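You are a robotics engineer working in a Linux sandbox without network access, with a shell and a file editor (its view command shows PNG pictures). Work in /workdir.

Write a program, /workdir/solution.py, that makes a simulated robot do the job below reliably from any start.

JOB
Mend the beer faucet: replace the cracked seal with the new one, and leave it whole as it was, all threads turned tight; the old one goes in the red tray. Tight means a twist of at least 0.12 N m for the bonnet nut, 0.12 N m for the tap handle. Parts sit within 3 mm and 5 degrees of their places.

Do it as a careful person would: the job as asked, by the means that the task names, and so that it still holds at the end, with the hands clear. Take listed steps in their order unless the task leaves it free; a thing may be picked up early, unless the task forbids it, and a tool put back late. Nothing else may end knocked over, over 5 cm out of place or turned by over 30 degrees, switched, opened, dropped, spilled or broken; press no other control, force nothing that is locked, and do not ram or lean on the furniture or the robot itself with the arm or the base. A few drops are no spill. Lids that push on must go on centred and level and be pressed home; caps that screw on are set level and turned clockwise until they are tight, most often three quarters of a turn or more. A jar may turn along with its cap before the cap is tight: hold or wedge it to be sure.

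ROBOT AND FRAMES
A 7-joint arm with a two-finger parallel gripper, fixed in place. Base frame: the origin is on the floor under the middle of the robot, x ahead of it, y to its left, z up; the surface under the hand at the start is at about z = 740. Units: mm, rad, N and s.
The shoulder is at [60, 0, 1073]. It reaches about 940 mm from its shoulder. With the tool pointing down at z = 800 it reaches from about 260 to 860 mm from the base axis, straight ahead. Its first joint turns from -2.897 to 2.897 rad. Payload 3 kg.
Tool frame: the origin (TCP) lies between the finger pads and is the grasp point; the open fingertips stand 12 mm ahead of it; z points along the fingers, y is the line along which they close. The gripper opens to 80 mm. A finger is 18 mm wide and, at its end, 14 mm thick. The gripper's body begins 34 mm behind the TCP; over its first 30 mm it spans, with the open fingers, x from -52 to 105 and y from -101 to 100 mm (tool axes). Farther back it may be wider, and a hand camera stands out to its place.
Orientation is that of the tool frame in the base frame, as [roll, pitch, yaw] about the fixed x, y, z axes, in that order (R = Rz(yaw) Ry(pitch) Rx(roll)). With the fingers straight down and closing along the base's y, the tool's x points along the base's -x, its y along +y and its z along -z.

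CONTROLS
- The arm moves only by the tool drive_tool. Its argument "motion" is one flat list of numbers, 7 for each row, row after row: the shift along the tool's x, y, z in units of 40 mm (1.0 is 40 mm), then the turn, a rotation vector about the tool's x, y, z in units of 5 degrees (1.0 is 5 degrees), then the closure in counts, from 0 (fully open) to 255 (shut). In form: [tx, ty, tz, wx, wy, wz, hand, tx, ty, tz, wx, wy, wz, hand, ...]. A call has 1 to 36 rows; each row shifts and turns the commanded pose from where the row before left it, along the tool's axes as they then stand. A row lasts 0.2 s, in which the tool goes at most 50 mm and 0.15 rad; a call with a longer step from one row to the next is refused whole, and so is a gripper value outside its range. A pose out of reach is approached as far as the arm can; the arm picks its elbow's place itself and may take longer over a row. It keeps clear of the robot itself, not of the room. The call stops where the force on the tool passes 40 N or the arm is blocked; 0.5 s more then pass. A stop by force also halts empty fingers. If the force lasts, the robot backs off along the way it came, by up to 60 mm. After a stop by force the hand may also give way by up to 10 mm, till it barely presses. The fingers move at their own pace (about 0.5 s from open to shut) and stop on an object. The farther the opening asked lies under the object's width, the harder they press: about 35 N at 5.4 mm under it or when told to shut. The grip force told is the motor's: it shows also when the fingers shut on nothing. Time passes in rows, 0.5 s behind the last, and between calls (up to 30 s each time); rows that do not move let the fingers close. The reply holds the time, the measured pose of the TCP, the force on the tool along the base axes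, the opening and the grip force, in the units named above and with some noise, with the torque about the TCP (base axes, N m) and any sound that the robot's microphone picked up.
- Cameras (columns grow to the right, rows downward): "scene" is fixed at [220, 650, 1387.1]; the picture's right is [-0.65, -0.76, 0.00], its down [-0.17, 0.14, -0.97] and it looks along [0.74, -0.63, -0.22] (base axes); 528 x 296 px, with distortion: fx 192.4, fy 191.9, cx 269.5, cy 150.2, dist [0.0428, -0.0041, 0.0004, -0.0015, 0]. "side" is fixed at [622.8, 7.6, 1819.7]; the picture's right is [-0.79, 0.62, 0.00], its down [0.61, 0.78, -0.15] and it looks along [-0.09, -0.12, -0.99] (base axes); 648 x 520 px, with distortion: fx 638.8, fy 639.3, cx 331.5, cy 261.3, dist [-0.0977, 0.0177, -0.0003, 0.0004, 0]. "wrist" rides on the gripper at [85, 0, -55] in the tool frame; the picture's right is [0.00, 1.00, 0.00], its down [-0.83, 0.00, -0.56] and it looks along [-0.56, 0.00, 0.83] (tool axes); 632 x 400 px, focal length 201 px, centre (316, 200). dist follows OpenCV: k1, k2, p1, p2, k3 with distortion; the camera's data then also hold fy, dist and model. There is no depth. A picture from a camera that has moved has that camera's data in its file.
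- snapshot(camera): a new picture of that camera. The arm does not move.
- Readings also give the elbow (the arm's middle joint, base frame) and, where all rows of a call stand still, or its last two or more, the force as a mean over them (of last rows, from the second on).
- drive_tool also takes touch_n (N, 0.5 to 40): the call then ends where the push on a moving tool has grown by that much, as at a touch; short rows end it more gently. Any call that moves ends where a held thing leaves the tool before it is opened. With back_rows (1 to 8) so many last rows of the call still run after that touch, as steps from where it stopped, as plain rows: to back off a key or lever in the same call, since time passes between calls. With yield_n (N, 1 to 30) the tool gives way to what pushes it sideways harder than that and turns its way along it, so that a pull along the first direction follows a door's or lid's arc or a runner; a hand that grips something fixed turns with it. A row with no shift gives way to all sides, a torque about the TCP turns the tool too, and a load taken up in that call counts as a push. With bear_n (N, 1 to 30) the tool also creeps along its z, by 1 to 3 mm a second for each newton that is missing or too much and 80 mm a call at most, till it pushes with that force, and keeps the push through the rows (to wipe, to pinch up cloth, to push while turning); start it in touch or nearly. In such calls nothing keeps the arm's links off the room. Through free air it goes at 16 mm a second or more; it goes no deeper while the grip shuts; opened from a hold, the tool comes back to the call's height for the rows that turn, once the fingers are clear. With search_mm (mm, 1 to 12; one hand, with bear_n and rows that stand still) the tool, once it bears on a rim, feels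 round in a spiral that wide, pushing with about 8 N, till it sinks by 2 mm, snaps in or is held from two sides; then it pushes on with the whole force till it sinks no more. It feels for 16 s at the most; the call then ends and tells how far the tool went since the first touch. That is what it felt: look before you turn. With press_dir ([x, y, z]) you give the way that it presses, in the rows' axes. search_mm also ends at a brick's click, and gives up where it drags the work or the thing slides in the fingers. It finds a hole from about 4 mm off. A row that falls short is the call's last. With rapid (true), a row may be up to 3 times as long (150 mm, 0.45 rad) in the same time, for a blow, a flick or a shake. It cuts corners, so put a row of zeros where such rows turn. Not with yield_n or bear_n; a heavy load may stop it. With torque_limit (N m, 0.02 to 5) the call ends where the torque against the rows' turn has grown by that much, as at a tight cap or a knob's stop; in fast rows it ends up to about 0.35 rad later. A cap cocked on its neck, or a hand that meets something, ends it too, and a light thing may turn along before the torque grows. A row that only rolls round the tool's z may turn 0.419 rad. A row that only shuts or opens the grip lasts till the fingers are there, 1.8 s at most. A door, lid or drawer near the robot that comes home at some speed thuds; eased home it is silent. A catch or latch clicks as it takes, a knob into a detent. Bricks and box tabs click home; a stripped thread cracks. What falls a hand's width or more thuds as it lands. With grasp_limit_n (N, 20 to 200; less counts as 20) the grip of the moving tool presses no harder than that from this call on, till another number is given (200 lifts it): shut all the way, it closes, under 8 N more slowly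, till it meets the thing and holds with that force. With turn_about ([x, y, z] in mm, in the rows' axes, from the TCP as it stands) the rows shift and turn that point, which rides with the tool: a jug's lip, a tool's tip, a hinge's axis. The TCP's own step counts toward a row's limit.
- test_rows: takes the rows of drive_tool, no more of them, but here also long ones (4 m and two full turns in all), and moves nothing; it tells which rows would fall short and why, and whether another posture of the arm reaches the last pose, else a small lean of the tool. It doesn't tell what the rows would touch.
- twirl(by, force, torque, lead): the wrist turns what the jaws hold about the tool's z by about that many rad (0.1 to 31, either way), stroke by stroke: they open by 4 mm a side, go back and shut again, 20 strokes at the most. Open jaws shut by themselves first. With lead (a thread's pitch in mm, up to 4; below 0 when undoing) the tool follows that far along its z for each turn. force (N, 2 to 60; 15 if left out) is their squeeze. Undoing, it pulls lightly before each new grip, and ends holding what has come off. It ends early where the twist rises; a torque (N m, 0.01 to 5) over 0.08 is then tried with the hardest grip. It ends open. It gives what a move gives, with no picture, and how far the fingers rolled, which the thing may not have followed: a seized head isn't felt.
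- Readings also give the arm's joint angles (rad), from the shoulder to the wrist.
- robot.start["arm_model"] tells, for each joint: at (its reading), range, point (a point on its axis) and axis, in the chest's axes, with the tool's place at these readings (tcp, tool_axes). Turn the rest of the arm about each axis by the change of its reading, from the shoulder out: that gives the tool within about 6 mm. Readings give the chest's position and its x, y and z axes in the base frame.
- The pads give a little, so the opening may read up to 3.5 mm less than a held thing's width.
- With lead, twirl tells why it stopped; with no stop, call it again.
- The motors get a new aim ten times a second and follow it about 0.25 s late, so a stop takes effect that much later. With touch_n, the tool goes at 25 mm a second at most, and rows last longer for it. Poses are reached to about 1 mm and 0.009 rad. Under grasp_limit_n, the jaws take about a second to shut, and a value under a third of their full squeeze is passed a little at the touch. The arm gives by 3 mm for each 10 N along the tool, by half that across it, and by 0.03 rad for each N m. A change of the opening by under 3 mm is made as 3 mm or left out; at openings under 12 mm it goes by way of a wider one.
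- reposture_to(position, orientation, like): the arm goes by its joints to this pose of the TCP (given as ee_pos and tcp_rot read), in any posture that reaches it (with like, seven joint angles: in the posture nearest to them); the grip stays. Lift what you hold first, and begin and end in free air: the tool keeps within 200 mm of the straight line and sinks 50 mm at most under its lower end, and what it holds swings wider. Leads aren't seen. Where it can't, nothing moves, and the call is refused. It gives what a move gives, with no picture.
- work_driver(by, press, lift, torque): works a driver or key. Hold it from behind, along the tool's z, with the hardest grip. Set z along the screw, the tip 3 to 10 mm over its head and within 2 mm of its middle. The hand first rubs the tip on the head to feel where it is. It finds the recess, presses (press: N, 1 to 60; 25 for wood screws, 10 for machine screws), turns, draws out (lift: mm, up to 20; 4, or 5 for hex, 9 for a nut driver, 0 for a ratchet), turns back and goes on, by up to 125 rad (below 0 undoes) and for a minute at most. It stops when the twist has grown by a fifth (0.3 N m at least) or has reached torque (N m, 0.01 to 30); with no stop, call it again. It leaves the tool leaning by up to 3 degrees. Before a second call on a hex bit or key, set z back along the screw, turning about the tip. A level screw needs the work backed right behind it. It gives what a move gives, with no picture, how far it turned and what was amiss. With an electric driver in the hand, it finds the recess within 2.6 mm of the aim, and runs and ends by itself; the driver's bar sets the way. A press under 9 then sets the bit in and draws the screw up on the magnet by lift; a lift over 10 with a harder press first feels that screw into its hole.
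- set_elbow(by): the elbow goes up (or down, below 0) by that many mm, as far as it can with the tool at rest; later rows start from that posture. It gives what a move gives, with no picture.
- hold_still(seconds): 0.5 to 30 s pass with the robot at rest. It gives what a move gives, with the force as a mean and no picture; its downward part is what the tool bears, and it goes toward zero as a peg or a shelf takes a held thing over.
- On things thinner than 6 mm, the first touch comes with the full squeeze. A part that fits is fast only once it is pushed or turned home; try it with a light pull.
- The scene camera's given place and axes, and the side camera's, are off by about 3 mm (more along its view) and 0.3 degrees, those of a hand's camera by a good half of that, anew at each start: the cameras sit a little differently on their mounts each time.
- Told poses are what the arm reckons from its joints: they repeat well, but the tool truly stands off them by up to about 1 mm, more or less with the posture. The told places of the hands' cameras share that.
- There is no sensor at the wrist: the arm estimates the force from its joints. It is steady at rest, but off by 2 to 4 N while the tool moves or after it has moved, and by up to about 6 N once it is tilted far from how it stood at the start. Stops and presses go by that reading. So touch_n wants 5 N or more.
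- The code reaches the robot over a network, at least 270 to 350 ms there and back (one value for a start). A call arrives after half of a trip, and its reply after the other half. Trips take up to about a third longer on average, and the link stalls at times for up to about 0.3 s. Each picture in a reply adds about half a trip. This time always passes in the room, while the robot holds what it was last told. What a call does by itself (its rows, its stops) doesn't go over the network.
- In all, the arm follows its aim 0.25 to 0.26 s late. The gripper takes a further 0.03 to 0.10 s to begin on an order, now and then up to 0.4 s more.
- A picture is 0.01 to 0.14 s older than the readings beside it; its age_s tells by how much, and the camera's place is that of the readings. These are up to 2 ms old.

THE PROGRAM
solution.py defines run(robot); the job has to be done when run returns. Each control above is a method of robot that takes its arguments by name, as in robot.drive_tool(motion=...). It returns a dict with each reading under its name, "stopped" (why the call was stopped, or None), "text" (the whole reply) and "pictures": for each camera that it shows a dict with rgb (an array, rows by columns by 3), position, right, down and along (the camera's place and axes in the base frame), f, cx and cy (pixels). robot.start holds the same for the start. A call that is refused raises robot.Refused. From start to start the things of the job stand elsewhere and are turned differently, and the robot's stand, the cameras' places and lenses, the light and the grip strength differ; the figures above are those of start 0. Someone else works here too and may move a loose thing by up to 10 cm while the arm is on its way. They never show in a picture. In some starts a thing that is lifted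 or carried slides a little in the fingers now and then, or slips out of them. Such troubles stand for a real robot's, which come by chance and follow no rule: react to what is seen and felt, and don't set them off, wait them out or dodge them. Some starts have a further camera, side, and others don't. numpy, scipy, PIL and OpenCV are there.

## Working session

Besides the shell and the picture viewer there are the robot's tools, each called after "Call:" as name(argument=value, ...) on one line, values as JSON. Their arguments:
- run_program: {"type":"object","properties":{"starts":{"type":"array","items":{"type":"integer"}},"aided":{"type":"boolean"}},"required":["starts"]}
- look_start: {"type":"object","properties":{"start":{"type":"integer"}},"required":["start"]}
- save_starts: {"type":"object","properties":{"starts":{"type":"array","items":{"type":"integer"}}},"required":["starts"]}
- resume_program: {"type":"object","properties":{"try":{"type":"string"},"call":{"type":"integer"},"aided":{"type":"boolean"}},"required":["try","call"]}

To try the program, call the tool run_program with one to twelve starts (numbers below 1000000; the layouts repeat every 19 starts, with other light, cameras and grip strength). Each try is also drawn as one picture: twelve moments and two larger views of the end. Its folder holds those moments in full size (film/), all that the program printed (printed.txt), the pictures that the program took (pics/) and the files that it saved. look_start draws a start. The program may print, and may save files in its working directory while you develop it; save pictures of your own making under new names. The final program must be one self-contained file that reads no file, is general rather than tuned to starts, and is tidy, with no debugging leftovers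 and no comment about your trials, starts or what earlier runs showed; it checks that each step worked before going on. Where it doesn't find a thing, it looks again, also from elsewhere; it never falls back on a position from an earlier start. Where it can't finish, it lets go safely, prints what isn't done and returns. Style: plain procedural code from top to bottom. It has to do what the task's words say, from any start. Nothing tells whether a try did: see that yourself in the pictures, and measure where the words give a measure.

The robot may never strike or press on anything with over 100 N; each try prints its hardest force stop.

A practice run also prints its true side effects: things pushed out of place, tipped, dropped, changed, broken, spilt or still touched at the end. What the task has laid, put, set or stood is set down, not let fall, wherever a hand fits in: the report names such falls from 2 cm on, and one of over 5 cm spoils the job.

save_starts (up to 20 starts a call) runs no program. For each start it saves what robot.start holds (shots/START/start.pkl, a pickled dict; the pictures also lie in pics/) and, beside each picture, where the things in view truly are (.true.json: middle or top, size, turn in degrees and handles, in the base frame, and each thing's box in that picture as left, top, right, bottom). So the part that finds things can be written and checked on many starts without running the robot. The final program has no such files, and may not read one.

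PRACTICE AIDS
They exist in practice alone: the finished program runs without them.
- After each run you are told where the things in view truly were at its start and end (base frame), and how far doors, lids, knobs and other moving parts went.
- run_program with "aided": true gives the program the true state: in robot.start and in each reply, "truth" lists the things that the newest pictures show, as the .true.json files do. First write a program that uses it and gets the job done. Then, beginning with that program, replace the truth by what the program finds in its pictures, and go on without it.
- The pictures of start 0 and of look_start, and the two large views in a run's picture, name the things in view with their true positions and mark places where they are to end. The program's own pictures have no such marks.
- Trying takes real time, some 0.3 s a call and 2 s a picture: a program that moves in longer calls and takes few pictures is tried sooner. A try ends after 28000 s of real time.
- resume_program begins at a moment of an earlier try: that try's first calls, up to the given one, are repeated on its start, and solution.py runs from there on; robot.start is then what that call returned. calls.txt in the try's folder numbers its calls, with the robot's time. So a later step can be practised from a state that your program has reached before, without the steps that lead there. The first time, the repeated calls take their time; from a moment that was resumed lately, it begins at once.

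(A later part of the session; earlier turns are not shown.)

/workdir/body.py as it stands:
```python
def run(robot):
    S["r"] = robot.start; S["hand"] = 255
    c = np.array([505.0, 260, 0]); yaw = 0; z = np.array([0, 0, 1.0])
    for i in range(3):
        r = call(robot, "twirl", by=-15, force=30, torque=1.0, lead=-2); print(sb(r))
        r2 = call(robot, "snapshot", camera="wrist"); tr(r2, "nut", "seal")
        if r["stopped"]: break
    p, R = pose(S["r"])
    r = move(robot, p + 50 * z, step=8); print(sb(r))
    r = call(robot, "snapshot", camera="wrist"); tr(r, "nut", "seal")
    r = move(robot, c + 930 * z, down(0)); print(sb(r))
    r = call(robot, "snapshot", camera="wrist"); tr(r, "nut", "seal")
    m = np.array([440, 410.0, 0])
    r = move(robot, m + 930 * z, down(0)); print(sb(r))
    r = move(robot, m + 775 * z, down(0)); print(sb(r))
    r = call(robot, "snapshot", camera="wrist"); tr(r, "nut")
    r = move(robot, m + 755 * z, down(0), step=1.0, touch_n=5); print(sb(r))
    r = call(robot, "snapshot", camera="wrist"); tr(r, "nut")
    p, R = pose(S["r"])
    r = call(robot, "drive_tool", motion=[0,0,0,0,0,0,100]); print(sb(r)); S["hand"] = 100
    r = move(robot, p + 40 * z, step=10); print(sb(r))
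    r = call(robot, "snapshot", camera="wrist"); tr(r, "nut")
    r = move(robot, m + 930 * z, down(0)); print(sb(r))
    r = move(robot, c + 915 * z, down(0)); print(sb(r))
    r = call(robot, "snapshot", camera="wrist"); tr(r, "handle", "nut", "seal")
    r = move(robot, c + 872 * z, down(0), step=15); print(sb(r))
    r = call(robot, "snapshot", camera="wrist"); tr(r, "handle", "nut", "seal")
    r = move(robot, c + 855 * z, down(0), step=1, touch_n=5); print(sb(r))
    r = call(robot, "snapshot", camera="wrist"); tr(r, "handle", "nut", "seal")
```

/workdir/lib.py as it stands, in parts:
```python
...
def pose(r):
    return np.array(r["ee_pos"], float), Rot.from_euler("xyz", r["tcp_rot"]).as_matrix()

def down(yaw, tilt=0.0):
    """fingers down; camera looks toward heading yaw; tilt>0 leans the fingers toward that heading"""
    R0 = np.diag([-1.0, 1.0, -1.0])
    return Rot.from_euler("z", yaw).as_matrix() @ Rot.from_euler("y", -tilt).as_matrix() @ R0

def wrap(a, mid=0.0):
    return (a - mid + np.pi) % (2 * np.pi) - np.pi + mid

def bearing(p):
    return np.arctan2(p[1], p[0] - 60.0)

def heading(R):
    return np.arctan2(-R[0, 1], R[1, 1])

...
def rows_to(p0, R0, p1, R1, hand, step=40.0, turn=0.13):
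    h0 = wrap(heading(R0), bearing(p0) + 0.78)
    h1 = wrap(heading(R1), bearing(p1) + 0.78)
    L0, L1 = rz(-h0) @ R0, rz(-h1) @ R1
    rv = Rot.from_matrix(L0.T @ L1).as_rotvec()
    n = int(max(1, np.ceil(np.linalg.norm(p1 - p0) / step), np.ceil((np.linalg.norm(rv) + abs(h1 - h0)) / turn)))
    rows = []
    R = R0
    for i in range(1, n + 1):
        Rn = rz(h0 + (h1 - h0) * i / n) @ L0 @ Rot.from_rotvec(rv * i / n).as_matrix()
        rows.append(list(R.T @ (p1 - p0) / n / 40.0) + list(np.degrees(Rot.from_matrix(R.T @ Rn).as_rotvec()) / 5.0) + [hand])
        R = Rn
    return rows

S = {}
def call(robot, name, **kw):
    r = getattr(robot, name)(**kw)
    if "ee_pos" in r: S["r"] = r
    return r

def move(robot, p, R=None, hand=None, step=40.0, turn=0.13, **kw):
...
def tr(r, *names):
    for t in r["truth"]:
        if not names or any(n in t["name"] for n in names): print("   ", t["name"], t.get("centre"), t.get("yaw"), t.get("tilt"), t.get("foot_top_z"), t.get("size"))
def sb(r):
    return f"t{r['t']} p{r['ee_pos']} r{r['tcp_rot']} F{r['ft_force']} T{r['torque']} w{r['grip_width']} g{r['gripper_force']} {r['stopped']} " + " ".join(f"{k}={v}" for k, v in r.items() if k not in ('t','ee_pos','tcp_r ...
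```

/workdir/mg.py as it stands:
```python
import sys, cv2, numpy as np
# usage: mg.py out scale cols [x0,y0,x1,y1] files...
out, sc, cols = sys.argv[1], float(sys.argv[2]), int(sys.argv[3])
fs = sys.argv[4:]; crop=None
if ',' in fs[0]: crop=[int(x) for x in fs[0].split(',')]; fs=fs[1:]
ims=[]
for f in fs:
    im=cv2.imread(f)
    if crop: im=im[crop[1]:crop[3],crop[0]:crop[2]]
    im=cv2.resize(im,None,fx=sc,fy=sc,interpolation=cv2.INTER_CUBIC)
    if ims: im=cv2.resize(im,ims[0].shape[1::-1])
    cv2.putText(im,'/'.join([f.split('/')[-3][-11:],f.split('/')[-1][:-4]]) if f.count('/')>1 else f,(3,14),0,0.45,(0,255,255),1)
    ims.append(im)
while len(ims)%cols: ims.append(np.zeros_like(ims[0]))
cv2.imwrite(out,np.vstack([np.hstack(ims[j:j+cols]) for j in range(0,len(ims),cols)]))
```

Call:
resume_program(try="007_start8", call=44, aided=true)

```text
start 8: the program ran to its end; ended at 410 s after 33 calls; force stops 0; side effects: none; picture: runs/008_start8/film.png
truly, at the start (base frame, mm): new seal middle [390.0, 279.0, 744.0], turned 152.0 degrees; bonnet nut middle [505.0, 260.0, 857.0], turned -90.0 degrees; tap handle middle [505.0, 260.0, 923.0], turned -90.0 degrees; faucet scrap top [465.0, 35.0, 744.0], turned -90.0 degrees; red tray middle [465.0, 35.0, 752.0], turned -90.0 degrees; beer faucet middle [505.0, 235.0, 819.0], turned -90.0 degrees
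truly, at the end (base frame, mm): new seal middle [390.0, 279.0, 744.0], turned 152.0 degrees; bonnet nut middle [556.0, 362.0, 754.0], turned -113.0 degrees; tap handle middle [469.0, 499.0, 787.0], turned 90.0 degrees; faucet scrap top [465.0, 35.0, 744.0], turned -90.0 degrees; beer faucet middle [505.0, 235.0, 819.0], turned -90.0 degrees; faucet leaflet middle [700.0, 326.0, 873.0], turned -90.0 degrees; bar mat middle [475.0, 460.0, 743.0], turned -90.0 degrees; red tray middle [465.0, 35.0, 752.0], turned -90.0 degrees; table football ball middle [580.0, -35.0, 761.0], turned 168.0 degrees; odds dish middle [580.0, -35.0, 749.0], turned -102.0 degrees
is at the shoulder); short by 21.0 mm and 0.122 rad)
    bonnet nut [502.0, 264.0, 919.0] 18.0 0 [908.0, 930.0] [27.0, 27.0, 21.0]
t382.2 p[531.4, 340.4, 853.3] r[2.981, 0.121, 1.998] F[0.0, 0.1, -1.3] T[-0.2, -0.05, -0.09] w26.7 g27.1 None 
    bonnet nut [533.0, 339.0, 841.0] 26.0 12 [827.0, 856.0] [27.0, 27.0, 21.0]
t384.1 p[531.3, 340.4, 853.3] r[2.981, 0.121, 1.997] F[0.1, 0.1, -0.9] T[-0.2, -0.05, -0.08] w48.6 g0.1 None mean force=[0.12, 0.08, -1.01]
t385.5 p[531.5, 340.0, 861.8] r[2.981, 0.121, 1.998] F[2.0, -0.9, -1.2] T[-0.06, 0.16, -0.12] w48.6 g0.1 None out of reach, approached as far as the arm can=row 2 (row 2: joint 7 at its end (1 is at the shoulder); short by 8.0 mm and 0.0 rad)
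    bonnet nut [556.0, 362.0, 754.0] -113.0 166 [739.0, 768.0] [27.0, 27.0, 21.0]
t387.1 p[531.5, 340.0, 861.8] r[2.981, 0.121, 1.997] F[1.9, -0.9, -1.1] T[-0.06, 0.15, -0.12] w48.6 g0.1 None out of reach, approached as far as the arm can=row 1 (row 1: joint 7 at its end (1 is at the shoulder); short by 12.0 mm and 0.105 rad)
t388.1 p[531.5, 340.0, 861.8] r[2.981, 0.121, 1.997] F[1.9, -0.9, -1.2] T[-0.05, 0.15, -0.12] w48.6 g0.0 None out of reach, approached as far as the arm can=row 1 (row 1: joint 7 at its end (1 is at the shoulder); short by 9.0 mm and 0.105 rad)
    new seal [390.0, 279.0, 744.0] 152.0 0 [740.0, 748.0] [18.0, 18.0, 8.0]
    bonnet nut [556.0, 362.0, 754.0] -113.0 166 [739.0, 768.0] [27.0, 27.0, 21.0]
    tap handle [469.0, 499.0, 787.0] 90.0 0 [746.0, 828.0] [26.0, 26.0, 82.0]
    cracked seal [505.0, 260.0, 859.0] -90.0 0 [855.0, 863.0] [18.0, 18.0, 8.0]
t389.7 p[529.3, 339.3, 861.6] r[2.981, 0.121, 1.997] F[2.7, -1.6, -1.6] T[0.01, 0.21, -0.07] w48.6 g0.0 None out of reach, approached as far as the arm can=row 1 (row 1: joint 7 at its end (1 is at the shoulder); short by 7.0 mm and 0.105 rad)
    new seal [390.0, 279.0, 744.0] 152.0 0 [740.0, 748.0] [18.0, 18.0, 8.0]
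    bonnet nut [556.0, 362.0, 754.0] -113.0 166 [739.0, 768.0] [27.0, 27.0, 21.0]
    tap handle [469.0, 499.0, 787.0] 90.0 0 [746.0, 828.0] [26.0, 26.0, 82.0]
    cracked seal [505.0, 260.0, 859.0] -90.0 0 [855.0, 863.0] [18.0, 18.0, 8.0]
t409.5 p[524.9, 311.8, 884.2] r[2.829, 0.159, 2.077] F[0.0, -1.8, -1.4] T[0.06, -0.12, -0.06] w48.6 g0.0 None 
    new seal [390.0, 279.0, 744.0] 152.0 0 [740.0, 748.0] [18.0, 18.0, 8.0]
    bonnet nut [556.0, 362.0, 754.0] -113.0 166 [739.0, 768.0] [27.0, 27.0, 21.0]
    tap handle [469.0, 499.0, 787.0] 90.0 0 [746.0, 828.0] [26.0, 26.0, 82.0]
```

```bash
cd /workdir; tail -5 runs/007_start8/calls.txt; cut -c1-220 runs/008_start8/printed.txt
```

```text
41 138.0 s drive_tool
42 140.2 s drive_tool
43 140.6 s snapshot
44 142.6 s drive_tool
45 143.0 s snapshot
t207.2 p[505.3, 261.0, 870.8] r[-3.142, -0.009, -0.705] F[-0.4, 0.4, 0.2] T[-0.1, -0.04, -0.01] w41.8 g0.0 None mean force=[-0.36, 0.45, 0.23] fingers rolled=-14.992 strokes=6
    new seal [390.0, 279.0, 744.0] 152.0 0 [740.0, 748.0] [18.0, 18.0, 8.0]
    bonnet nut [505.0, 260.0, 861.0] 50.0 0 [850.0, 871.0] [27.0, 27.0, 21.0]
t271.3 p[505.4, 260.7, 875.5] r[3.138, -0.009, 1.398] F[1.8, -1.3, -2.2] T[0.11, 0.12, -0.04] w41.8 g0.0 None mean force=[1.78, -1.27, -2.28] fingers rolled=-14.661 strokes=6
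    new seal [390.0, 279.0, 744.0] 152.0 0 [740.0, 748.0] [18.0, 18.0, 8.0]
    bonnet nut [505.0, 260.0, 864.0] 170.0 0 [854.0, 875.0] [27.0, 27.0, 21.0]
t314.9 p[506.1, 260.5, 883.2] r[-3.136, -0.012, 1.407] F[-0.9, -0.2, -1.8] T[0.04, -0.11, 0.0] w26.7 g26.8 it has come off its thread and is still held fingers rolled=-9.425 strokes=4
    new seal [390.0, 279.0, 744.0] 152.0 0 [740.0, 748.0] [18.0, 18.0, 8.0]
    bonnet nut [506.0, 260.0, 871.0] -9.0 0 [860.0, 882.0] [27.0, 27.0, 21.0]
t317.9 p[505.6, 260.6, 933.1] r[-3.136, -0.012, 1.407] F[1.1, -1.8, -1.6] T[0.16, 0.08, -0.11] w26.7 g27.1 None 
    new seal [390.0, 279.0, 744.0] 152.0 0 [740.0, 748.0] [18.0, 18.0, 8.0]
    bonnet nut [506.0, 260.0, 921.0] -9.0 0 [910.0, 932.0] [27.0, 27.0, 21.0]
    cracked seal [505.0, 260.0, 859.0] -90.0 0 [855.0, 863.0] [18.0, 18.0, 8.0]
t320.4 p[505.7, 261.1, 932.2] r[3.141, -0.003, 1.868] F[2.2, 0.6, -1.9] T[-0.08, 0.17, -0.05] w26.7 g27.2 None out of reach, approached as far as the arm can=row 5 (row 5: joint 2, 7 at its end (1 is at the shoulder); sh
    new seal [390.0, 279.0, 744.0] 152.0 0 [740.0, 748.0] [18.0, 18.0, 8.0]
    bonnet nut [505.0, 261.0, 920.0] 17.0 0 [910.0, 931.0] [27.0, 27.0, 21.0]
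    cracked seal [505.0, 260.0, 859.0] -90.0 0 [855.0, 863.0] [18.0, 18.0, 8.0]
t321.9 p[504.0, 262.6, 931.9] r[-3.14, -0.003, 1.878] F[2.3, 0.1, -1.5] T[-0.05, 0.18, -0.02] w26.7 g27.0 None out of reach, approached as far as the arm can=row 1 (row 1: joint 2, 7 at its end (1 is at the shoulder); sh
t323.1 p[502.6, 264.1, 930.8] r[-3.14, -0.003, 1.878] F[3.1, 0.4, -2.5] T[-0.08, 0.23, -0.02] w26.7 g27.5 None out of reach, approached as far as the arm can=row 1 (row 1: joint 2, 7 at its end (1 is at the shoulder); sh
    bonnet nut [502.0, 264.0, 919.0] 18.0 0 [908.0, 930.0] [27.0, 27.0, 21.0]
t382.2 p[531.4, 340.4, 853.3] r[2.981, 0.121, 1.998] F[0.0, 0.1, -1.3] T[-0.2, -0.05, -0.09] w26.7 g27.1 None 
    bonnet nut [533.0, 339.0, 841.0] 26.0 12 [827.0, 856.0] [27.0, 27.0, 21.0]
t384.1 p[531.3, 340.4, 853.3] r[2.981, 0.121, 1.997] F[0.1, 0.1, -0.9] T[-0.2, -0.05, -0.08] w48.6 g0.1 None mean force=[0.12, 0.08, -1.01]
t385.5 p[531.5, 340.0, 861.8] r[2.981, 0.121, 1.998] F[2.0, -0.9, -1.2] T[-0.06, 0.16, -0.12] w48.6 g0.1 None out of reach, approached as far as the arm can=row 2 (row 2: joint 7 at its end (1 is at the shoulder); short 
    bonnet nut [556.0, 362.0, 754.0] -113.0 166 [739.0, 768.0] [27.0, 27.0, 21.0]
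t387.1 p[531.5, 340.0, 861.8] r[2.981, 0.121, 1.997] F[1.9, -0.9, -1.1] T[-0.06, 0.15, -0.12] w48.6 g0.1 None out of reach, approached as far as the arm can=row 1 (row 1: joint 7 at its end (1 is at the shoulder); short 
t388.1 p[531.5, 340.0, 861.8] r[2.981, 0.121, 1.997] F[1.9, -0.9, -1.2] T[-0.05, 0.15, -0.12] w48.6 g0.0 None out of reach, approached as far as the arm can=row 1 (row 1: joint 7 at its end (1 is at the shoulder); short 
    new seal [390.0, 279.0, 744.0] 152.0 0 [740.0, 748.0] [18.0, 18.0, 8.0]
    bonnet nut [556.0, 362.0, 754.0] -113.0 166 [739.0, 768.0] [27.0, 27.0, 21.0]
    tap handle [469.0, 499.0, 787.0] 90.0 0 [746.0, 828.0] [26.0, 26.0, 82.0]
    cracked seal [505.0, 260.0, 859.0] -90.0 0 [855.0, 863.0] [18.0, 18.0, 8.0]
t389.7 p[529.3, 339.3, 861.6] r[2.981, 0.121, 1.997] F[2.7, -1.6, -1.6] T[0.01, 0.21, -0.07] w48.6 g0.0 None out of reach, approached as far as the arm can=row 1 (row 1: joint 7 at its end (1 is at the shoulder); short b
    new seal [390.0, 279.0, 744.0] 152.0 0 [740.0, 748.0] [18.0, 18.0, 8.0]
    bonnet nut [556.0, 362.0, 754.0] -113.0 166 [739.0, 768.0] [27.0, 27.0, 21.0]
    tap handle [469.0, 499.0, 787.0] 90.0 0 [746.0, 828.0] [26.0, 26.0, 82.0]
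    cracked seal [505.0, 260.0, 859.0] -90.0 0 [855.0, 863.0] [18.0, 18.0, 8.0]
t409.5 p[524.9, 311.8, 884.2] r[2.829, 0.159, 2.077] F[0.0, -1.8, -1.4] T[0.06, -0.12, -0.06] w48.6 g0.0 None 
    new seal [390.0, 279.0, 744.0] 152.0 0 [740.0, 748.0] [18.0, 18.0, 8.0]
    bonnet nut [556.0, 362.0, 754.0] -113.0 166 [739.0, 768.0] [27.0, 27.0, 21.0]
    tap handle [469.0, 499.0, 787.0] 90.0 0 [746.0, 828.0] [26.0, 26.0, 82.0]
```

```bash
cd /workdir; python3 - <<'E'
s=open('lib.py').read()
s=s.replace("h0 = wrap(heading(R0), bearing(p0) + 0.78)","h0 = wrap(heading(R0), bearing(p0) - S['r']['joint angles'][6])")
s=s.replace('''        if r["stopped"]: break
    return r''','''        if "out of reach" in r["text"]: print(r["text"]); raise RuntimeError("reach")
        if r["stopped"]: break
    return r''')
open('lib.py','w').write(s)
s=open('body.py').read()
a=s.index("    for i in range(3)"); b=s.index("    p, R = pose")
open('body.py','w').write(s[:a]+s[b:])
E
cat lib.py body.py > solution.py; grep -n twirl runs/008_start8/calls.txt
```

```text
7:7 33.8 s twirl
9:9 66.0 s twirl
11:11 96.8 s twirl
45:45 207.2 s twirl
47:47 271.3 s twirl
49:49 314.9 s twirl
```

Call:
resume_program(try="008_start8", call=49, aided=true)

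```text
start 8: the program ran to its end; ended at 353 s after 20 calls; force stops 0; side effects: faucet body is still touched; picture: runs/009_start8/film.png
truly, at the start (base frame, mm): new seal middle [390.0, 279.0, 744.0], turned 152.0 degrees; bonnet nut middle [505.0, 260.0, 857.0], turned -90.0 degrees; tap handle middle [505.0, 260.0, 923.0], turned -90.0 degrees; faucet scrap top [465.0, 35.0, 744.0], turned -90.0 degrees; red tray middle [465.0, 35.0, 752.0], turned -90.0 degrees; beer faucet middle [505.0, 235.0, 819.0], turned -90.0 degrees
truly, at the end (base frame, mm): new seal middle [390.0, 279.0, 744.0], turned 152.0 degrees; bonnet nut middle [440.0, 409.0, 756.0], turned 90.0 degrees; tap handle middle [469.0, 499.0, 787.0], turned 90.0 degrees; cracked seal middle [505.0, 260.0, 859.0], turned -90.0 degrees; faucet scrap top [465.0, 35.0, 744.0], turned -90.0 degrees; beer faucet middle [505.0, 235.0, 819.0], turned -90.0 degrees; faucet leaflet middle [700.0, 326.0, 873.0], turned -90.0 degrees; bar mat middle [475.0, 460.0, 743.0], turned -90.0 degrees; red tray middle [465.0, 35.0, 752.0], turned -90.0 degrees; table football ball middle [580.0, -35.0, 761.0], turned 168.0 degrees; odds dish middle [580.0, -35.0, 749.0], turned -102.0 degrees
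0]
t339.3 p[439.8, 410.0, 768.2] r[-3.138, -0.004, 3.135] F[-1.3, 0.3, 2.2] T[-0.15, -0.15, -0.04] w26.7 g27.4 stopped in row 10: the force on the tool changed by as much as was asked; the commanded pose now lies on the row's line, as far along as the tool got stopped in row 10=the force on the tool changed by as much as was asked; the commanded pose now lies on the row's line, as far along as the tool got
    bonnet nut [440.0, 409.0, 757.0] 90.0 0 [746.0, 767.0] [27.0, 27.0, 21.0]
t341.0 p[439.8, 409.9, 768.2] r[-3.138, -0.003, -3.14] F[-1.5, 0.4, 1.1] T[-0.13, -0.22, -0.08] w48.6 g0.1 None mean force=[-1.39, 0.34, 1.16]
t342.8 p[439.8, 409.8, 808.1] r[-3.138, -0.003, -3.138] F[-0.3, 0.4, -1.8] T[-0.12, -0.1, -0.07] w48.6 g0.0 None 
    bonnet nut [440.0, 409.0, 756.0] 90.0 0 [746.0, 767.0] [27.0, 27.0, 21.0]
t345.1 p[439.7, 409.2, 930.2] r[3.138, 0.005, 3.135] F[-0.3, 0.6, -0.4] T[-0.02, -0.11, -0.16] w48.6 g0.0 None 
t346.9 p[505.4, 260.9, 915.5] r[3.141, -0.002, -3.138] F[0.0, -0.8, -0.6] T[0.0, -0.02, -0.08] w48.6 g0.1 None 
    new seal [390.0, 279.0, 744.0] 152.0 0 [740.0, 748.0] [18.0, 18.0, 8.0]
    bonnet nut [440.0, 409.0, 756.0] 90.0 0 [746.0, 767.0] [27.0, 27.0, 21.0]
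    tap handle [469.0, 499.0, 787.0] 90.0 0 [746.0, 828.0] [26.0, 26.0, 82.0]
    cracked seal [505.0, 260.0, 859.0] -90.0 0 [855.0, 863.0] [18.0, 18.0, 8.0]
t348.9 p[504.5, 259.4, 871.3] r[-3.138, -0.002, -3.14] F[1.5, -1.9, -1.9] T[0.07, 0.06, 0.04] w48.6 g0.0 None 
    new seal [390.0, 279.0, 744.0] 152.0 0 [740.0, 748.0] [18.0, 18.0, 8.0]
    bonnet nut [440.0, 409.0, 756.0] 90.0 0 [746.0, 767.0] [27.0, 27.0, 21.0]
    tap handle [469.0, 499.0, 787.0] 90.0 0 [746.0, 828.0] [26.0, 26.0, 82.0]
    cracked seal [505.0, 260.0, 859.0] -90.0 0 [855.0, 863.0] [18.0, 18.0, 8.0]
t352.7 p[505.4, 260.1, 864.1] r[-3.138, -0.002, -3.14] F[1.1, -0.9, -0.7] T[-0.06, -0.01, 0.01] w48.6 g0.1 stopped in row 11: the force on the tool changed by as much as was asked; the commanded pose now lies on the row's line, as far along as the tool got stopped in row 11=the force on the tool changed by as much as was asked; the commanded pose now lies on the row's line, as far along as the tool got
    new seal [390.0, 279.0, 744.0] 152.0 0 [740.0, 748.0] [18.0, 18.0, 8.0]
    bonnet nut [440.0, 409.0, 756.0] 90.0 0 [746.0, 767.0] [27.0, 27.0, 21.0]
    tap handle [469.0, 499.0, 787.0] 90.0 0 [746.0, 828.0] [26.0, 26.0, 82.0]
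    cracked seal [505.0, 260.0, 859.0] -90.0 0 [855.0, 863.0] [18.0, 18.0, 8.0]
```

```bash
cd /workdir; cut -c1-200 runs/009_start8/printed.txt; python3 mg.py v/a.png 1.5 2 $(ls runs/009_start8/pics/*wrist.png | tail -8 | sed -n '1p;4,8p' )
```

```text
t327.3 p[505.9, 260.4, 932.1] r[-3.137, -0.009, 1.412] F[0.8, -1.7, -1.2] T[0.03, 0.04, 0.02] w26.7 g27.4 None 
    new seal [390.0, 279.0, 744.0] 152.0 0 [740.0, 748.0] [18.0, 18.0, 8.0]
    bonnet nut [506.0, 260.0, 920.0] -9.0 0 [910.0, 931.0] [27.0, 27.0, 21.0]
    cracked seal [505.0, 260.0, 859.0] -90.0 0 [855.0, 863.0] [18.0, 18.0, 8.0]
t331.5 p[504.5, 260.2, 929.3] r[3.136, 0.0, 3.131] F[1.3, -0.6, -1.4] T[0.09, 0.05, -0.04] w26.7 g27.2 None 
    new seal [390.0, 279.0, 744.0] 152.0 0 [740.0, 748.0] [18.0, 18.0, 8.0]
    bonnet nut [504.0, 259.0, 917.0] 90.0 1 [907.0, 928.0] [27.0, 27.0, 21.0]
    cracked seal [505.0, 260.0, 859.0] -90.0 0 [855.0, 863.0] [18.0, 18.0, 8.0]
t334.1 p[438.9, 409.3, 929.6] r[3.141, 0.0, -3.131] F[-2.2, 1.6, -1.0] T[-0.24, -0.31, -0.12] w26.7 g27.1 None 
t335.9 p[440.3, 410.0, 775.2] r[-3.138, -0.002, 3.135] F[-0.2, 0.7, -1.3] T[-0.2, -0.07, -0.07] w26.7 g27.2 None 
    bonnet nut [441.0, 409.0, 763.0] 90.0 0 [752.0, 774.0] [27.0, 27.0, 21.0]
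t339.3 p[439.8, 410.0, 768.2] r[-3.138, -0.004, 3.135] F[-1.3, 0.3, 2.2] T[-0.15, -0.15, -0.04] w26.7 g27.4 stopped in row 10: the force on the tool changed by as much as was asked; the commanded pose
    bonnet nut [440.0, 409.0, 757.0] 90.0 0 [746.0, 767.0] [27.0, 27.0, 21.0]
t341.0 p[439.8, 409.9, 768.2] r[-3.138, -0.003, -3.14] F[-1.5, 0.4, 1.1] T[-0.13, -0.22, -0.08] w48.6 g0.1 None mean force=[-1.39, 0.34, 1.16]
t342.8 p[439.8, 409.8, 808.1] r[-3.138, -0.003, -3.138] F[-0.3, 0.4, -1.8] T[-0.12, -0.1, -0.07] w48.6 g0.0 None 
    bonnet nut [440.0, 409.0, 756.0] 90.0 0 [746.0, 767.0] [27.0, 27.0, 21.0]
t345.1 p[439.7, 409.2, 930.2] r[3.138, 0.005, 3.135] F[-0.3, 0.6, -0.4] T[-0.02, -0.11, -0.16] w48.6 g0.0 None 
t346.9 p[505.4, 260.9, 915.5] r[3.141, -0.002, -3.138] F[0.0, -0.8, -0.6] T[0.0, -0.02, -0.08] w48.6 g0.1 None 
    new seal [390.0, 279.0, 744.0] 152.0 0 [740.0, 748.0] [18.0, 18.0, 8.0]
    bonnet nut [440.0, 409.0, 756.0] 90.0 0 [746.0, 767.0] [27.0, 27.0, 21.0]
    tap handle [469.0, 499.0, 787.0] 90.0 0 [746.0, 828.0] [26.0, 26.0, 82.0]
    cracked seal [505.0, 260.0, 859.0] -90.0 0 [855.0, 863.0] [18.0, 18.0, 8.0]
t348.9 p[504.5, 259.4, 871.3] r[-3.138, -0.002, -3.14] F[1.5, -1.9, -1.9] T[0.07, 0.06, 0.04] w48.6 g0.0 None 
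    new seal [390.0, 279.0, 744.0] 152.0 0 [740.0, 748.0] [18.0, 18.0, 8.0]
    bonnet nut [440.0, 409.0, 756.0] 90.0 0 [746.0, 767.0] [27.0, 27.0, 21.0]
    tap handle [469.0, 499.0, 787.0] 90.0 0 [746.0, 828.0] [26.0, 26.0, 82.0]
    cracked seal [505.0, 260.0, 859.0] -90.0 0 [855.0, 863.0] [18.0, 18.0, 8.0]
t352.7 p[505.4, 260.1, 864.1] r[-3.138, -0.002, -3.14] F[1.1, -0.9, -0.7] T[-0.06, -0.01, 0.01] w48.6 g0.1 stopped in row 11: the force on the tool changed by as much as was asked; the commanded pose 
    new seal [390.0, 279.0, 744.0] 152.0 0 [740.0, 748.0] [18.0, 18.0, 8.0]
    bonnet nut [440.0, 409.0, 756.0] 90.0 0 [746.0, 767.0] [27.0, 27.0, 21.0]
    tap handle [469.0, 499.0, 787.0] 90.0 0 [746.0, 828.0] [26.0, 26.0, 82.0]
    cracked seal [505.0, 260.0, 859.0] -90.0 0 [855.0, 863.0] [18.0, 18.0, 8.0]
```

View /workdir/v/a.png

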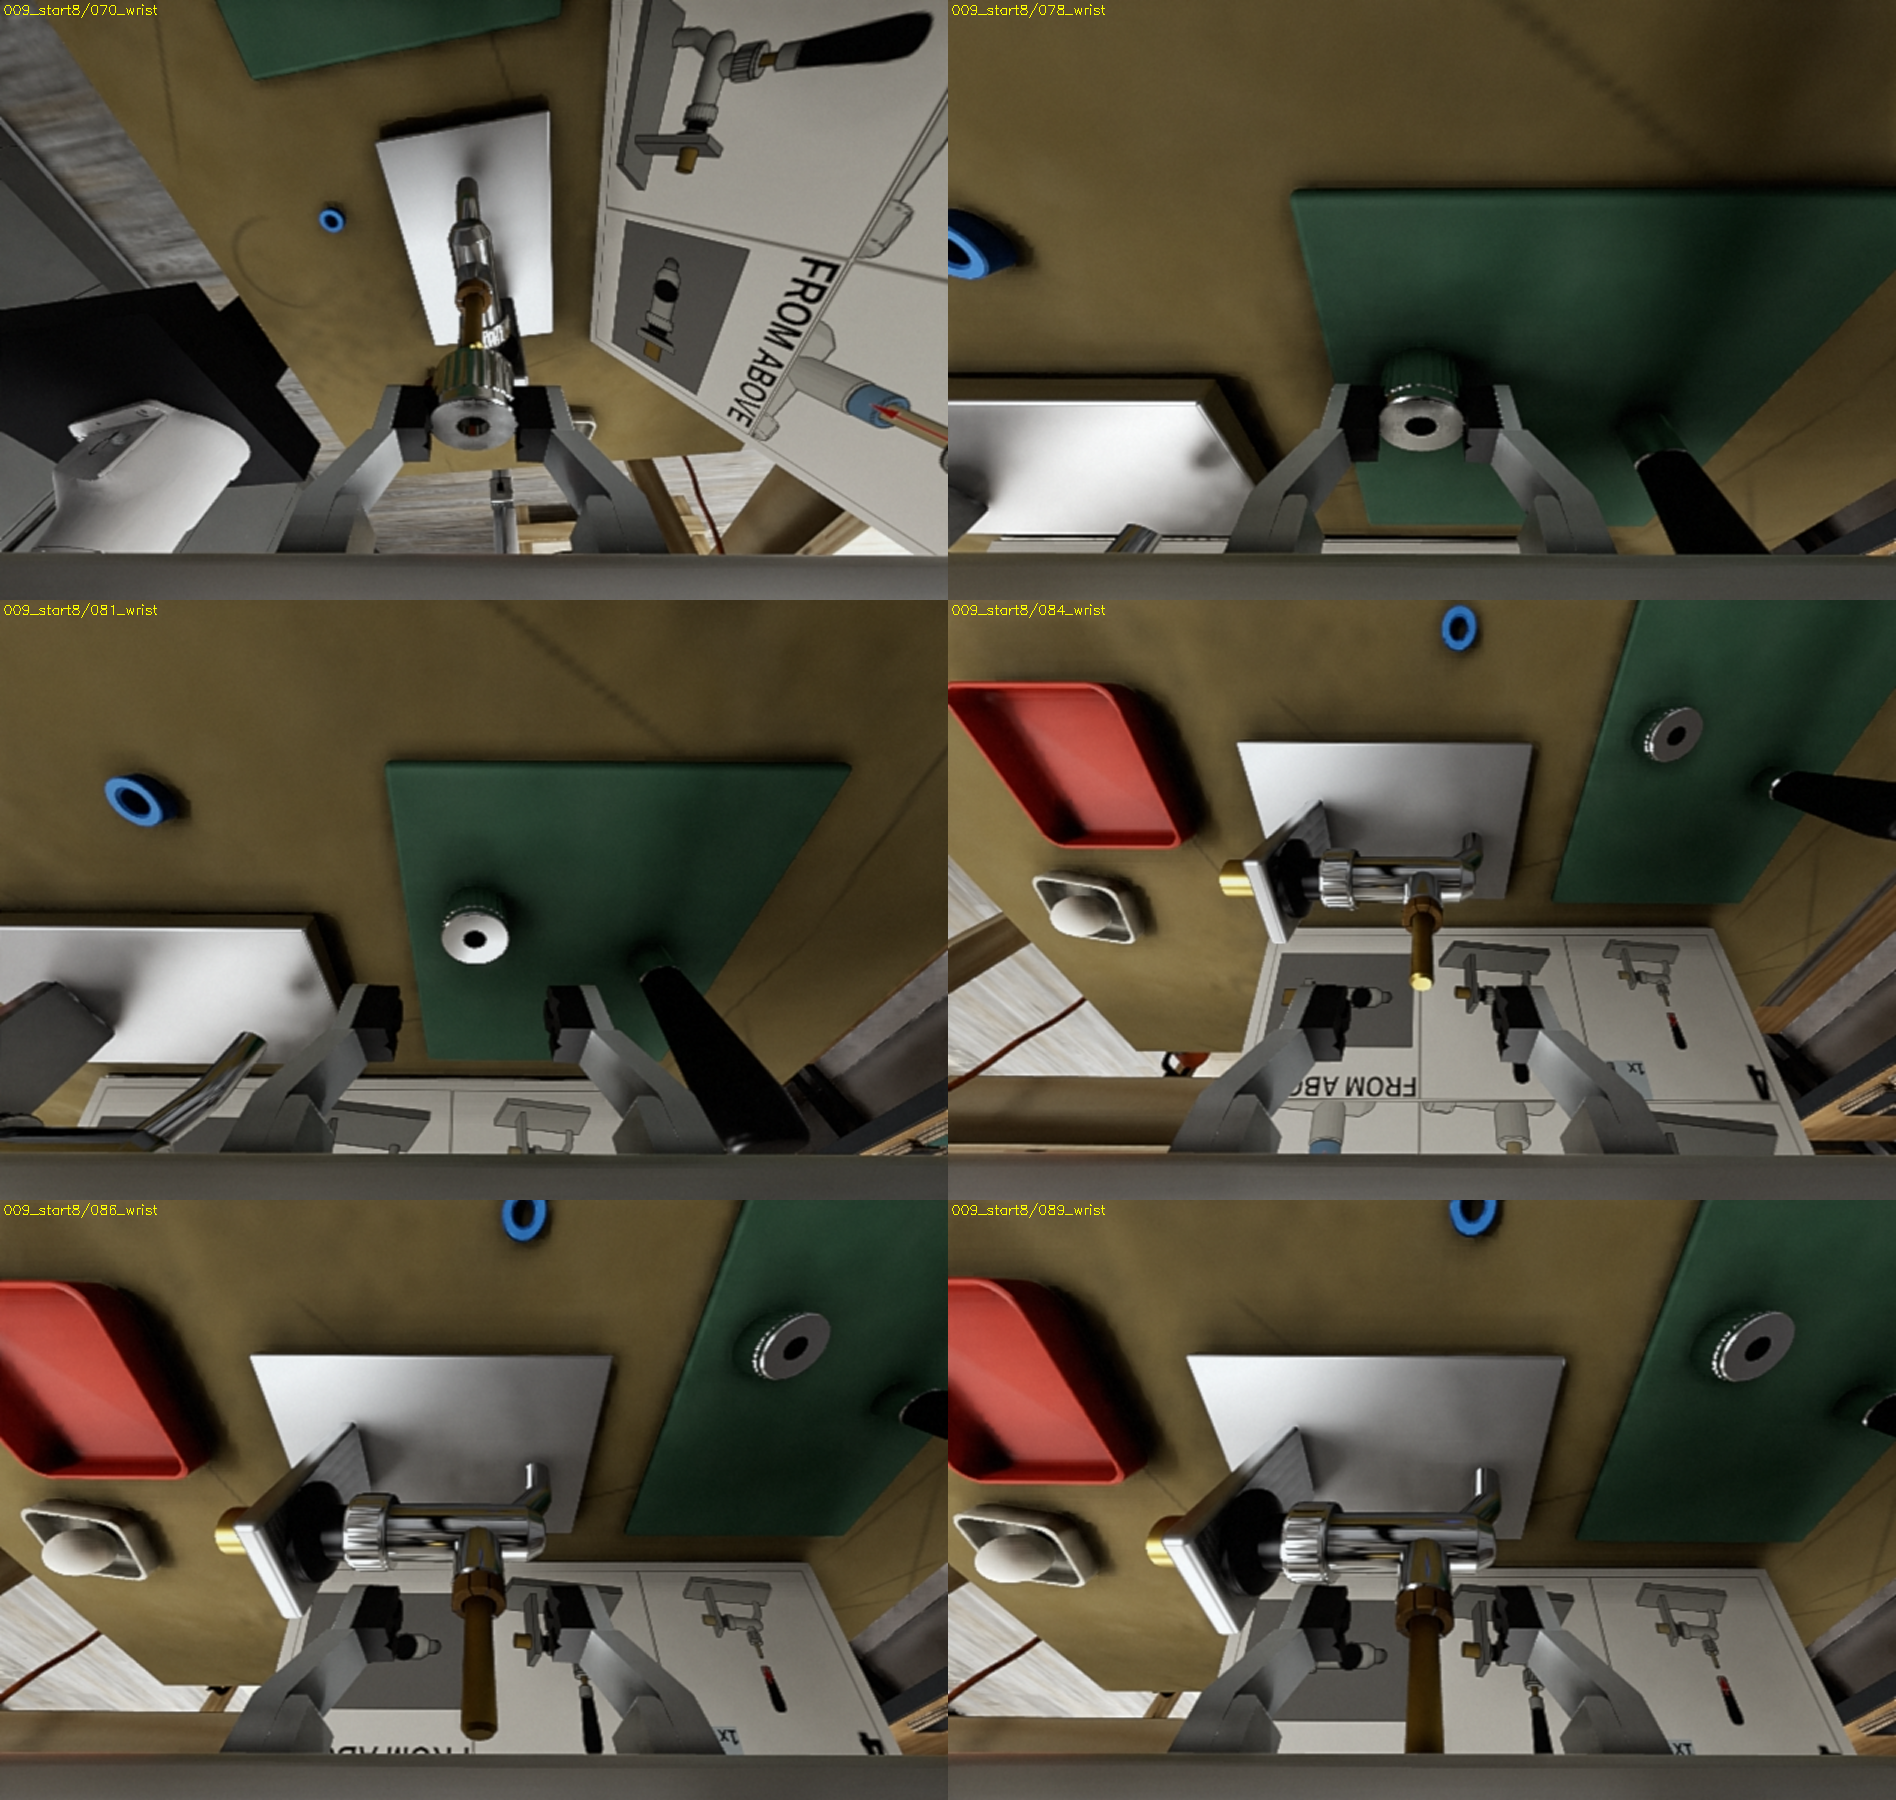

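```bash
cd /workdir; cat >> lib.py <<'E'
def fine(robot, p, R=None, tol=0.45, **kw):
    r = move(robot, p, R, **kw)
    for i in range(5):
        q, Rq = pose(r)
        e = np.array(p, float) - q
        if np.linalg.norm(e[:2]) < tol and abs(e[2]) < 1.0: break
        r = call(robot, "drive_tool", motion=list(Rq.T @ e * 0.7 / 40) + [0, 0, 0, S["hand"]])
    print("   fine", i, np.round(e, 1))
    return r
def grip(robot, hand, **kw):
    S["hand"] = hand
    return call(robot, "drive_tool", motion=[0, 0, 0, 0, 0, 0, hand], **kw)
def snap(robot, *n):
    r = call(robot, "snapshot", camera="wrist"); tr(r, *n); return r
E
cat > body.py <<'E'
def run(robot):
    S["r"] = robot.start; S["hand"] = 100
    c = np.array([505.0, 260, 0]); yaw = 0; z = np.array([0, 0, 1.0])
    r = fine(robot, c + 868 * z, down(0)); print(sb(r))
    r = grip(robot, 255, grasp_limit_n=20); print(sb(r)); snap(robot, "cracked")
    r = move(robot, c + 876 * z, step=1); print(sb(r)); snap(robot, "cracked")
    r = move(robot, c + 925 * z, step=6); print(sb(r)); snap(robot, "cracked")
    t = np.array([465.0, 35, 0])
    r = move(robot, t + 925 * z); print(sb(r))
    r = move(robot, t + 770 * z); print(sb(r)); snap(robot, "cracked")
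    r = move(robot, t + 750 * z, step=1.5, touch_n=5); print(sb(r)); snap(robot, "cracked")
    r = grip(robot, 150); print(sb(r))
    r = move(robot, t + 850 * z); print(sb(r)); snap(robot, "cracked")
    s = np.array([390.0, 279, 0])
    r = move(robot, s + 850 * z - [20, 0, 0]); print(sb(r))
    r = move(robot, s + 790 * z); print(sb(r)); snap(robot, "new")
    r = fine(robot, s + 753.5 * z, down(0)); print(sb(r)); snap(robot, "new")
    r = grip(robot, 255, grasp_limit_n=20); print(sb(r)); snap(robot, "new")
    r = move(robot, s + 925 * z - [20, 0, 0]); print(sb(r)); snap(robot, "new")
    r = fine(robot, c + 918 * z, down(0)); print(sb(r)); snap(robot, "new")
    r = move(robot, c + 890 * z, step=1, touch_n=6); print(sb(r)); snap(robot, "new")
    r = move(robot, c + 860 * z, step=1, touch_n=10); print(sb(r)); snap(robot, "new")
E
cat lib.py body.py > solution.py; tail -3 runs/009_start8/calls.txt
```

```text
67 349.4 s snapshot
68 352.7 s drive_tool
69 353.1 s snapshot
```

Call:
resume_program(try="009_start8", call=68, aided=true)

```text
start 8: the program ran to its end; ended at 403 s after 38 calls; force stops 0; side effects: none; picture: runs/010_start8/film.png
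truly, at the start (base frame, mm): new seal middle [390.0, 279.0, 744.0], turned 152.0 degrees; bonnet nut middle [505.0, 260.0, 857.0], turned -90.0 degrees; tap handle middle [505.0, 260.0, 923.0], turned -90.0 degrees; faucet scrap top [465.0, 35.0, 744.0], turned -90.0 degrees; red tray middle [465.0, 35.0, 752.0], turned -90.0 degrees; beer faucet middle [505.0, 235.0, 819.0], turned -90.0 degrees
truly, at the end (base frame, mm): new seal middle [393.0, 228.0, 744.0], turned 152.0 degrees; bonnet nut middle [440.0, 409.0, 756.0], turned 90.0 degrees; tap handle middle [469.0, 499.0, 787.0], turned 90.0 degrees; cracked seal middle [465.0, 34.0, 748.0], turned -90.0 degrees; faucet scrap top [465.0, 35.0, 744.0], turned -90.0 degrees; beer faucet middle [505.0, 235.0, 819.0], turned -90.0 degrees; faucet leaflet middle [700.0, 326.0, 873.0], turned -90.0 degrees; bar mat middle [475.0, 460.0, 743.0], turned -90.0 degrees; red tray middle [465.0, 35.0, 752.0], turned -90.0 degrees; table football ball middle [580.0, -35.0, 761.0], turned 168.0 degrees; odds dish middle [580.0, -35.0, 749.0], turned -102.0 degrees
ine, as far along as the tool got
    cracked seal [465.0, 34.0, 748.0] -90.0 0 [744.0, 752.0] [18.0, 18.0, 8.0]
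t375.5 p[465.6, 35.1, 757.1] r[3.137, 0.0, 3.138] F[0.9, 1.9, -0.7] T[-0.19, -0.05, 0.0] w33.4 g0.0 None mean force=[0.93, 1.96, -0.6]
t377.0 p[463.9, 35.4, 849.5] r[3.137, 0.002, 3.138] F[0.5, -0.4, 0.4] T[0.02, -0.01, -0.01] w33.4 g0.0 None 
    cracked seal [465.0, 34.0, 748.0] -90.0 0 [744.0, 752.0] [18.0, 18.0, 8.0]
t380.5 p[371.5, 278.7, 849.8] r[3.138, 0.002, 3.136] F[0.6, -1.3, -0.1] T[0.12, 0.1, -0.01] w33.4 g0.0 None 
t382.5 p[389.8, 279.7, 789.7] r[3.138, 0.002, 3.136] F[0.0, -1.4, -0.2] T[0.09, 0.03, -0.09] w33.4 g0.0 None 
    new seal [393.0, 228.0, 744.0] 152.0 0 [740.0, 748.0] [18.0, 18.0, 8.0]
   fine 0 [0.2 0.1 0. ]
t384.1 p[389.8, 278.9, 753.5] r[3.14, 0.0, -3.14] F[1.3, 0.2, 1.2] T[-0.16, 0.02, 0.03] w33.4 g0.2 None 
    new seal [393.0, 228.0, 744.0] 152.0 0 [740.0, 748.0] [18.0, 18.0, 8.0]
t386.9 p[389.8, 278.8, 753.6] r[3.141, 0.0, -3.14] F[0.8, 0.3, 1.2] T[-0.18, -0.03, 0.06] w0.0 g26.6 None mean force=[0.77, 0.25, 1.29]
    new seal [393.0, 228.0, 744.0] 152.0 0 [740.0, 748.0] [18.0, 18.0, 8.0]
t389.3 p[369.3, 279.2, 924.6] r[3.141, 0.002, -3.14] F[-0.7, 0.1, -2.5] T[-0.07, -0.13, -0.01] w0.0 g27.3 None 
    new seal [393.0, 228.0, 744.0] 152.0 0 [740.0, 748.0] [18.0, 18.0, 8.0]
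   fine 4 [0.1 0.9 0. ]
t396.9 p[505.1, 260.4, 917.9] r[-3.142, 0.0, -3.14] F[-0.3, -1.5, -0.5] T[0.15, -0.08, -0.04] w0.0 g26.8 None 
    new seal [393.0, 228.0, 744.0] 152.0 0 [740.0, 748.0] [18.0, 18.0, 8.0]
t400.4 p[505.0, 261.0, 910.5] r[-3.142, 0.0, -3.14] F[0.6, -1.4, 0.0] T[0.11, 0.01, -0.05] w0.0 g27.4 stopped in row 10: the force on the tool changed by as much as was asked; the commanded pose now lies on the row's line, as far along as the tool got stopped in row 10=the force on the tool changed by as much as was asked; the commanded pose now lies on the row's line, as far along as the tool got
    new seal [393.0, 228.0, 744.0] 152.0 0 [740.0, 748.0] [18.0, 18.0, 8.0]
t402.6 p[505.1, 261.0, 910.6] r[-3.142, 0.0, -3.14] F[0.8, -1.7, -0.3] T[0.14, 0.06, -0.07] w0.0 g27.1 stopped in row 5: the force on the tool changed by as much as was asked; the commanded pose now lies on the row's line, as far along as the tool got stopped in row 5=the force on the tool changed by as much as was asked; the commanded pose now lies on the row's line, as far along as the tool got
    new seal [393.0, 228.0, 744.0] 152.0 0 [740.0, 748.0] [18.0, 18.0, 8.0]
```

```bash
cd /workdir; cut -c1-160 runs/010_start8/printed.txt; python3 mg.py v/a.png 2 4 196,130,436,380 $(ls runs/010_start8/pics/*wrist.png | tail -13 )
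```

```text
   fine 3 [-0.2 -0.4 -0.2]
t357.0 p[505.2, 260.4, 868.2] r[3.138, 0.005, 3.135] F[1.3, -1.0, -1.4] T[-0.05, 0.01, 0.05] w48.6 g0.1 None 
t359.5 p[505.2, 260.6, 868.2] r[3.138, 0.007, 3.134] F[3.4, 1.3, -1.3] T[-0.01, -0.05, 0.04] w17.4 g17.6 None mean force=[1.56, -0.56, -1.41]
    cracked seal [505.0, 259.0, 859.0] -90.0 0 [855.0, 863.0] [18.0, 18.0, 8.0]
t362.5 p[505.3, 260.2, 875.6] r[3.138, 0.007, 3.136] F[2.1, 3.8, -2.7] T[-0.15, -0.01, -0.02] w17.4 g17.5 None 
    cracked seal [505.0, 259.0, 867.0] -90.0 0 [863.0, 871.0] [18.0, 18.0, 8.0]
t365.7 p[504.5, 258.7, 925.3] r[3.138, 0.005, 3.135] F[0.3, 0.6, -2.6] T[-0.1, -0.11, -0.08] w17.4 g17.5 None 
    cracked seal [504.0, 257.0, 916.0] -90.0 0 [912.0, 920.0] [18.0, 18.0, 8.0]
t368.2 p[465.6, 34.9, 924.5] r[3.138, 0.005, 3.135] F[1.1, -0.8, -1.0] T[0.13, 0.09, 0.02] w17.4 g17.4 None 
t370.0 p[464.8, 34.8, 770.4] r[3.138, 0.002, 3.138] F[1.3, 1.2, -0.7] T[-0.1, 0.06, 0.05] w17.4 g18.1 None 
    cracked seal [464.0, 34.0, 762.0] -90.0 0 [758.0, 766.0] [18.0, 18.0, 8.0]
t373.6 p[465.5, 35.1, 757.0] r[3.137, 0.0, 3.138] F[0.9, 1.9, -0.6] T[-0.2, -0.05, -0.01] w17.4 g17.5 stopped in row 11: the force on the tool changed by as muc
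    cracked seal [465.0, 34.0, 748.0] -90.0 0 [744.0, 752.0] [18.0, 18.0, 8.0]
t375.5 p[465.6, 35.1, 757.1] r[3.137, 0.0, 3.138] F[0.9, 1.9, -0.7] T[-0.19, -0.05, 0.0] w33.4 g0.0 None mean force=[0.93, 1.96, -0.6]
t377.0 p[463.9, 35.4, 849.5] r[3.137, 0.002, 3.138] F[0.5, -0.4, 0.4] T[0.02, -0.01, -0.01] w33.4 g0.0 None 
    cracked seal [465.0, 34.0, 748.0] -90.0 0 [744.0, 752.0] [18.0, 18.0, 8.0]
t380.5 p[371.5, 278.7, 849.8] r[3.138, 0.002, 3.136] F[0.6, -1.3, -0.1] T[0.12, 0.1, -0.01] w33.4 g0.0 None 
t382.5 p[389.8, 279.7, 789.7] r[3.138, 0.002, 3.136] F[0.0, -1.4, -0.2] T[0.09, 0.03, -0.09] w33.4 g0.0 None 
    new seal [393.0, 228.0, 744.0] 152.0 0 [740.0, 748.0] [18.0, 18.0, 8.0]
   fine 0 [0.2 0.1 0. ]
t384.1 p[389.8, 278.9, 753.5] r[3.14, 0.0, -3.14] F[1.3, 0.2, 1.2] T[-0.16, 0.02, 0.03] w33.4 g0.2 None 
    new seal [393.0, 228.0, 744.0] 152.0 0 [740.0, 748.0] [18.0, 18.0, 8.0]
t386.9 p[389.8, 278.8, 753.6] r[3.141, 0.0, -3.14] F[0.8, 0.3, 1.2] T[-0.18, -0.03, 0.06] w0.0 g26.6 None mean force=[0.77, 0.25, 1.29]
    new seal [393.0, 228.0, 744.0] 152.0 0 [740.0, 748.0] [18.0, 18.0, 8.0]
t389.3 p[369.3, 279.2, 924.6] r[3.141, 0.002, -3.14] F[-0.7, 0.1, -2.5] T[-0.07, -0.13, -0.01] w0.0 g27.3 None 
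    new seal [393.0, 228.0, 744.0] 152.0 0 [740.0, 748.0] [18.0, 18.0, 8.0]
   fine 4 [0.1 0.9 0. ]
t396.9 p[505.1, 260.4, 917.9] r[-3.142, 0.0, -3.14] F[-0.3, -1.5, -0.5] T[0.15, -0.08, -0.04] w0.0 g26.8 None 
    new seal [393.0, 228.0, 744.0] 152.0 0 [740.0, 748.0] [18.0, 18.0, 8.0]
t400.4 p[505.0, 261.0, 910.5] r[-3.142, 0.0, -3.14] F[0.6, -1.4, 0.0] T[0.11, 0.01, -0.05] w0.0 g27.4 stopped in row 10: the force on the tool changed by as muc
    new seal [393.0, 228.0, 744.0] 152.0 0 [740.0, 748.0] [18.0, 18.0, 8.0]
t402.6 p[505.1, 261.0, 910.6] r[-3.142, 0.0, -3.14] F[0.8, -1.7, -0.3] T[0.14, 0.06, -0.07] w0.0 g27.1 stopped in row 5: the force on the tool changed by as muc
    new seal [393.0, 228.0, 744.0] 152.0 0 [740.0, 748.0] [18.0, 18.0, 8.0]
```

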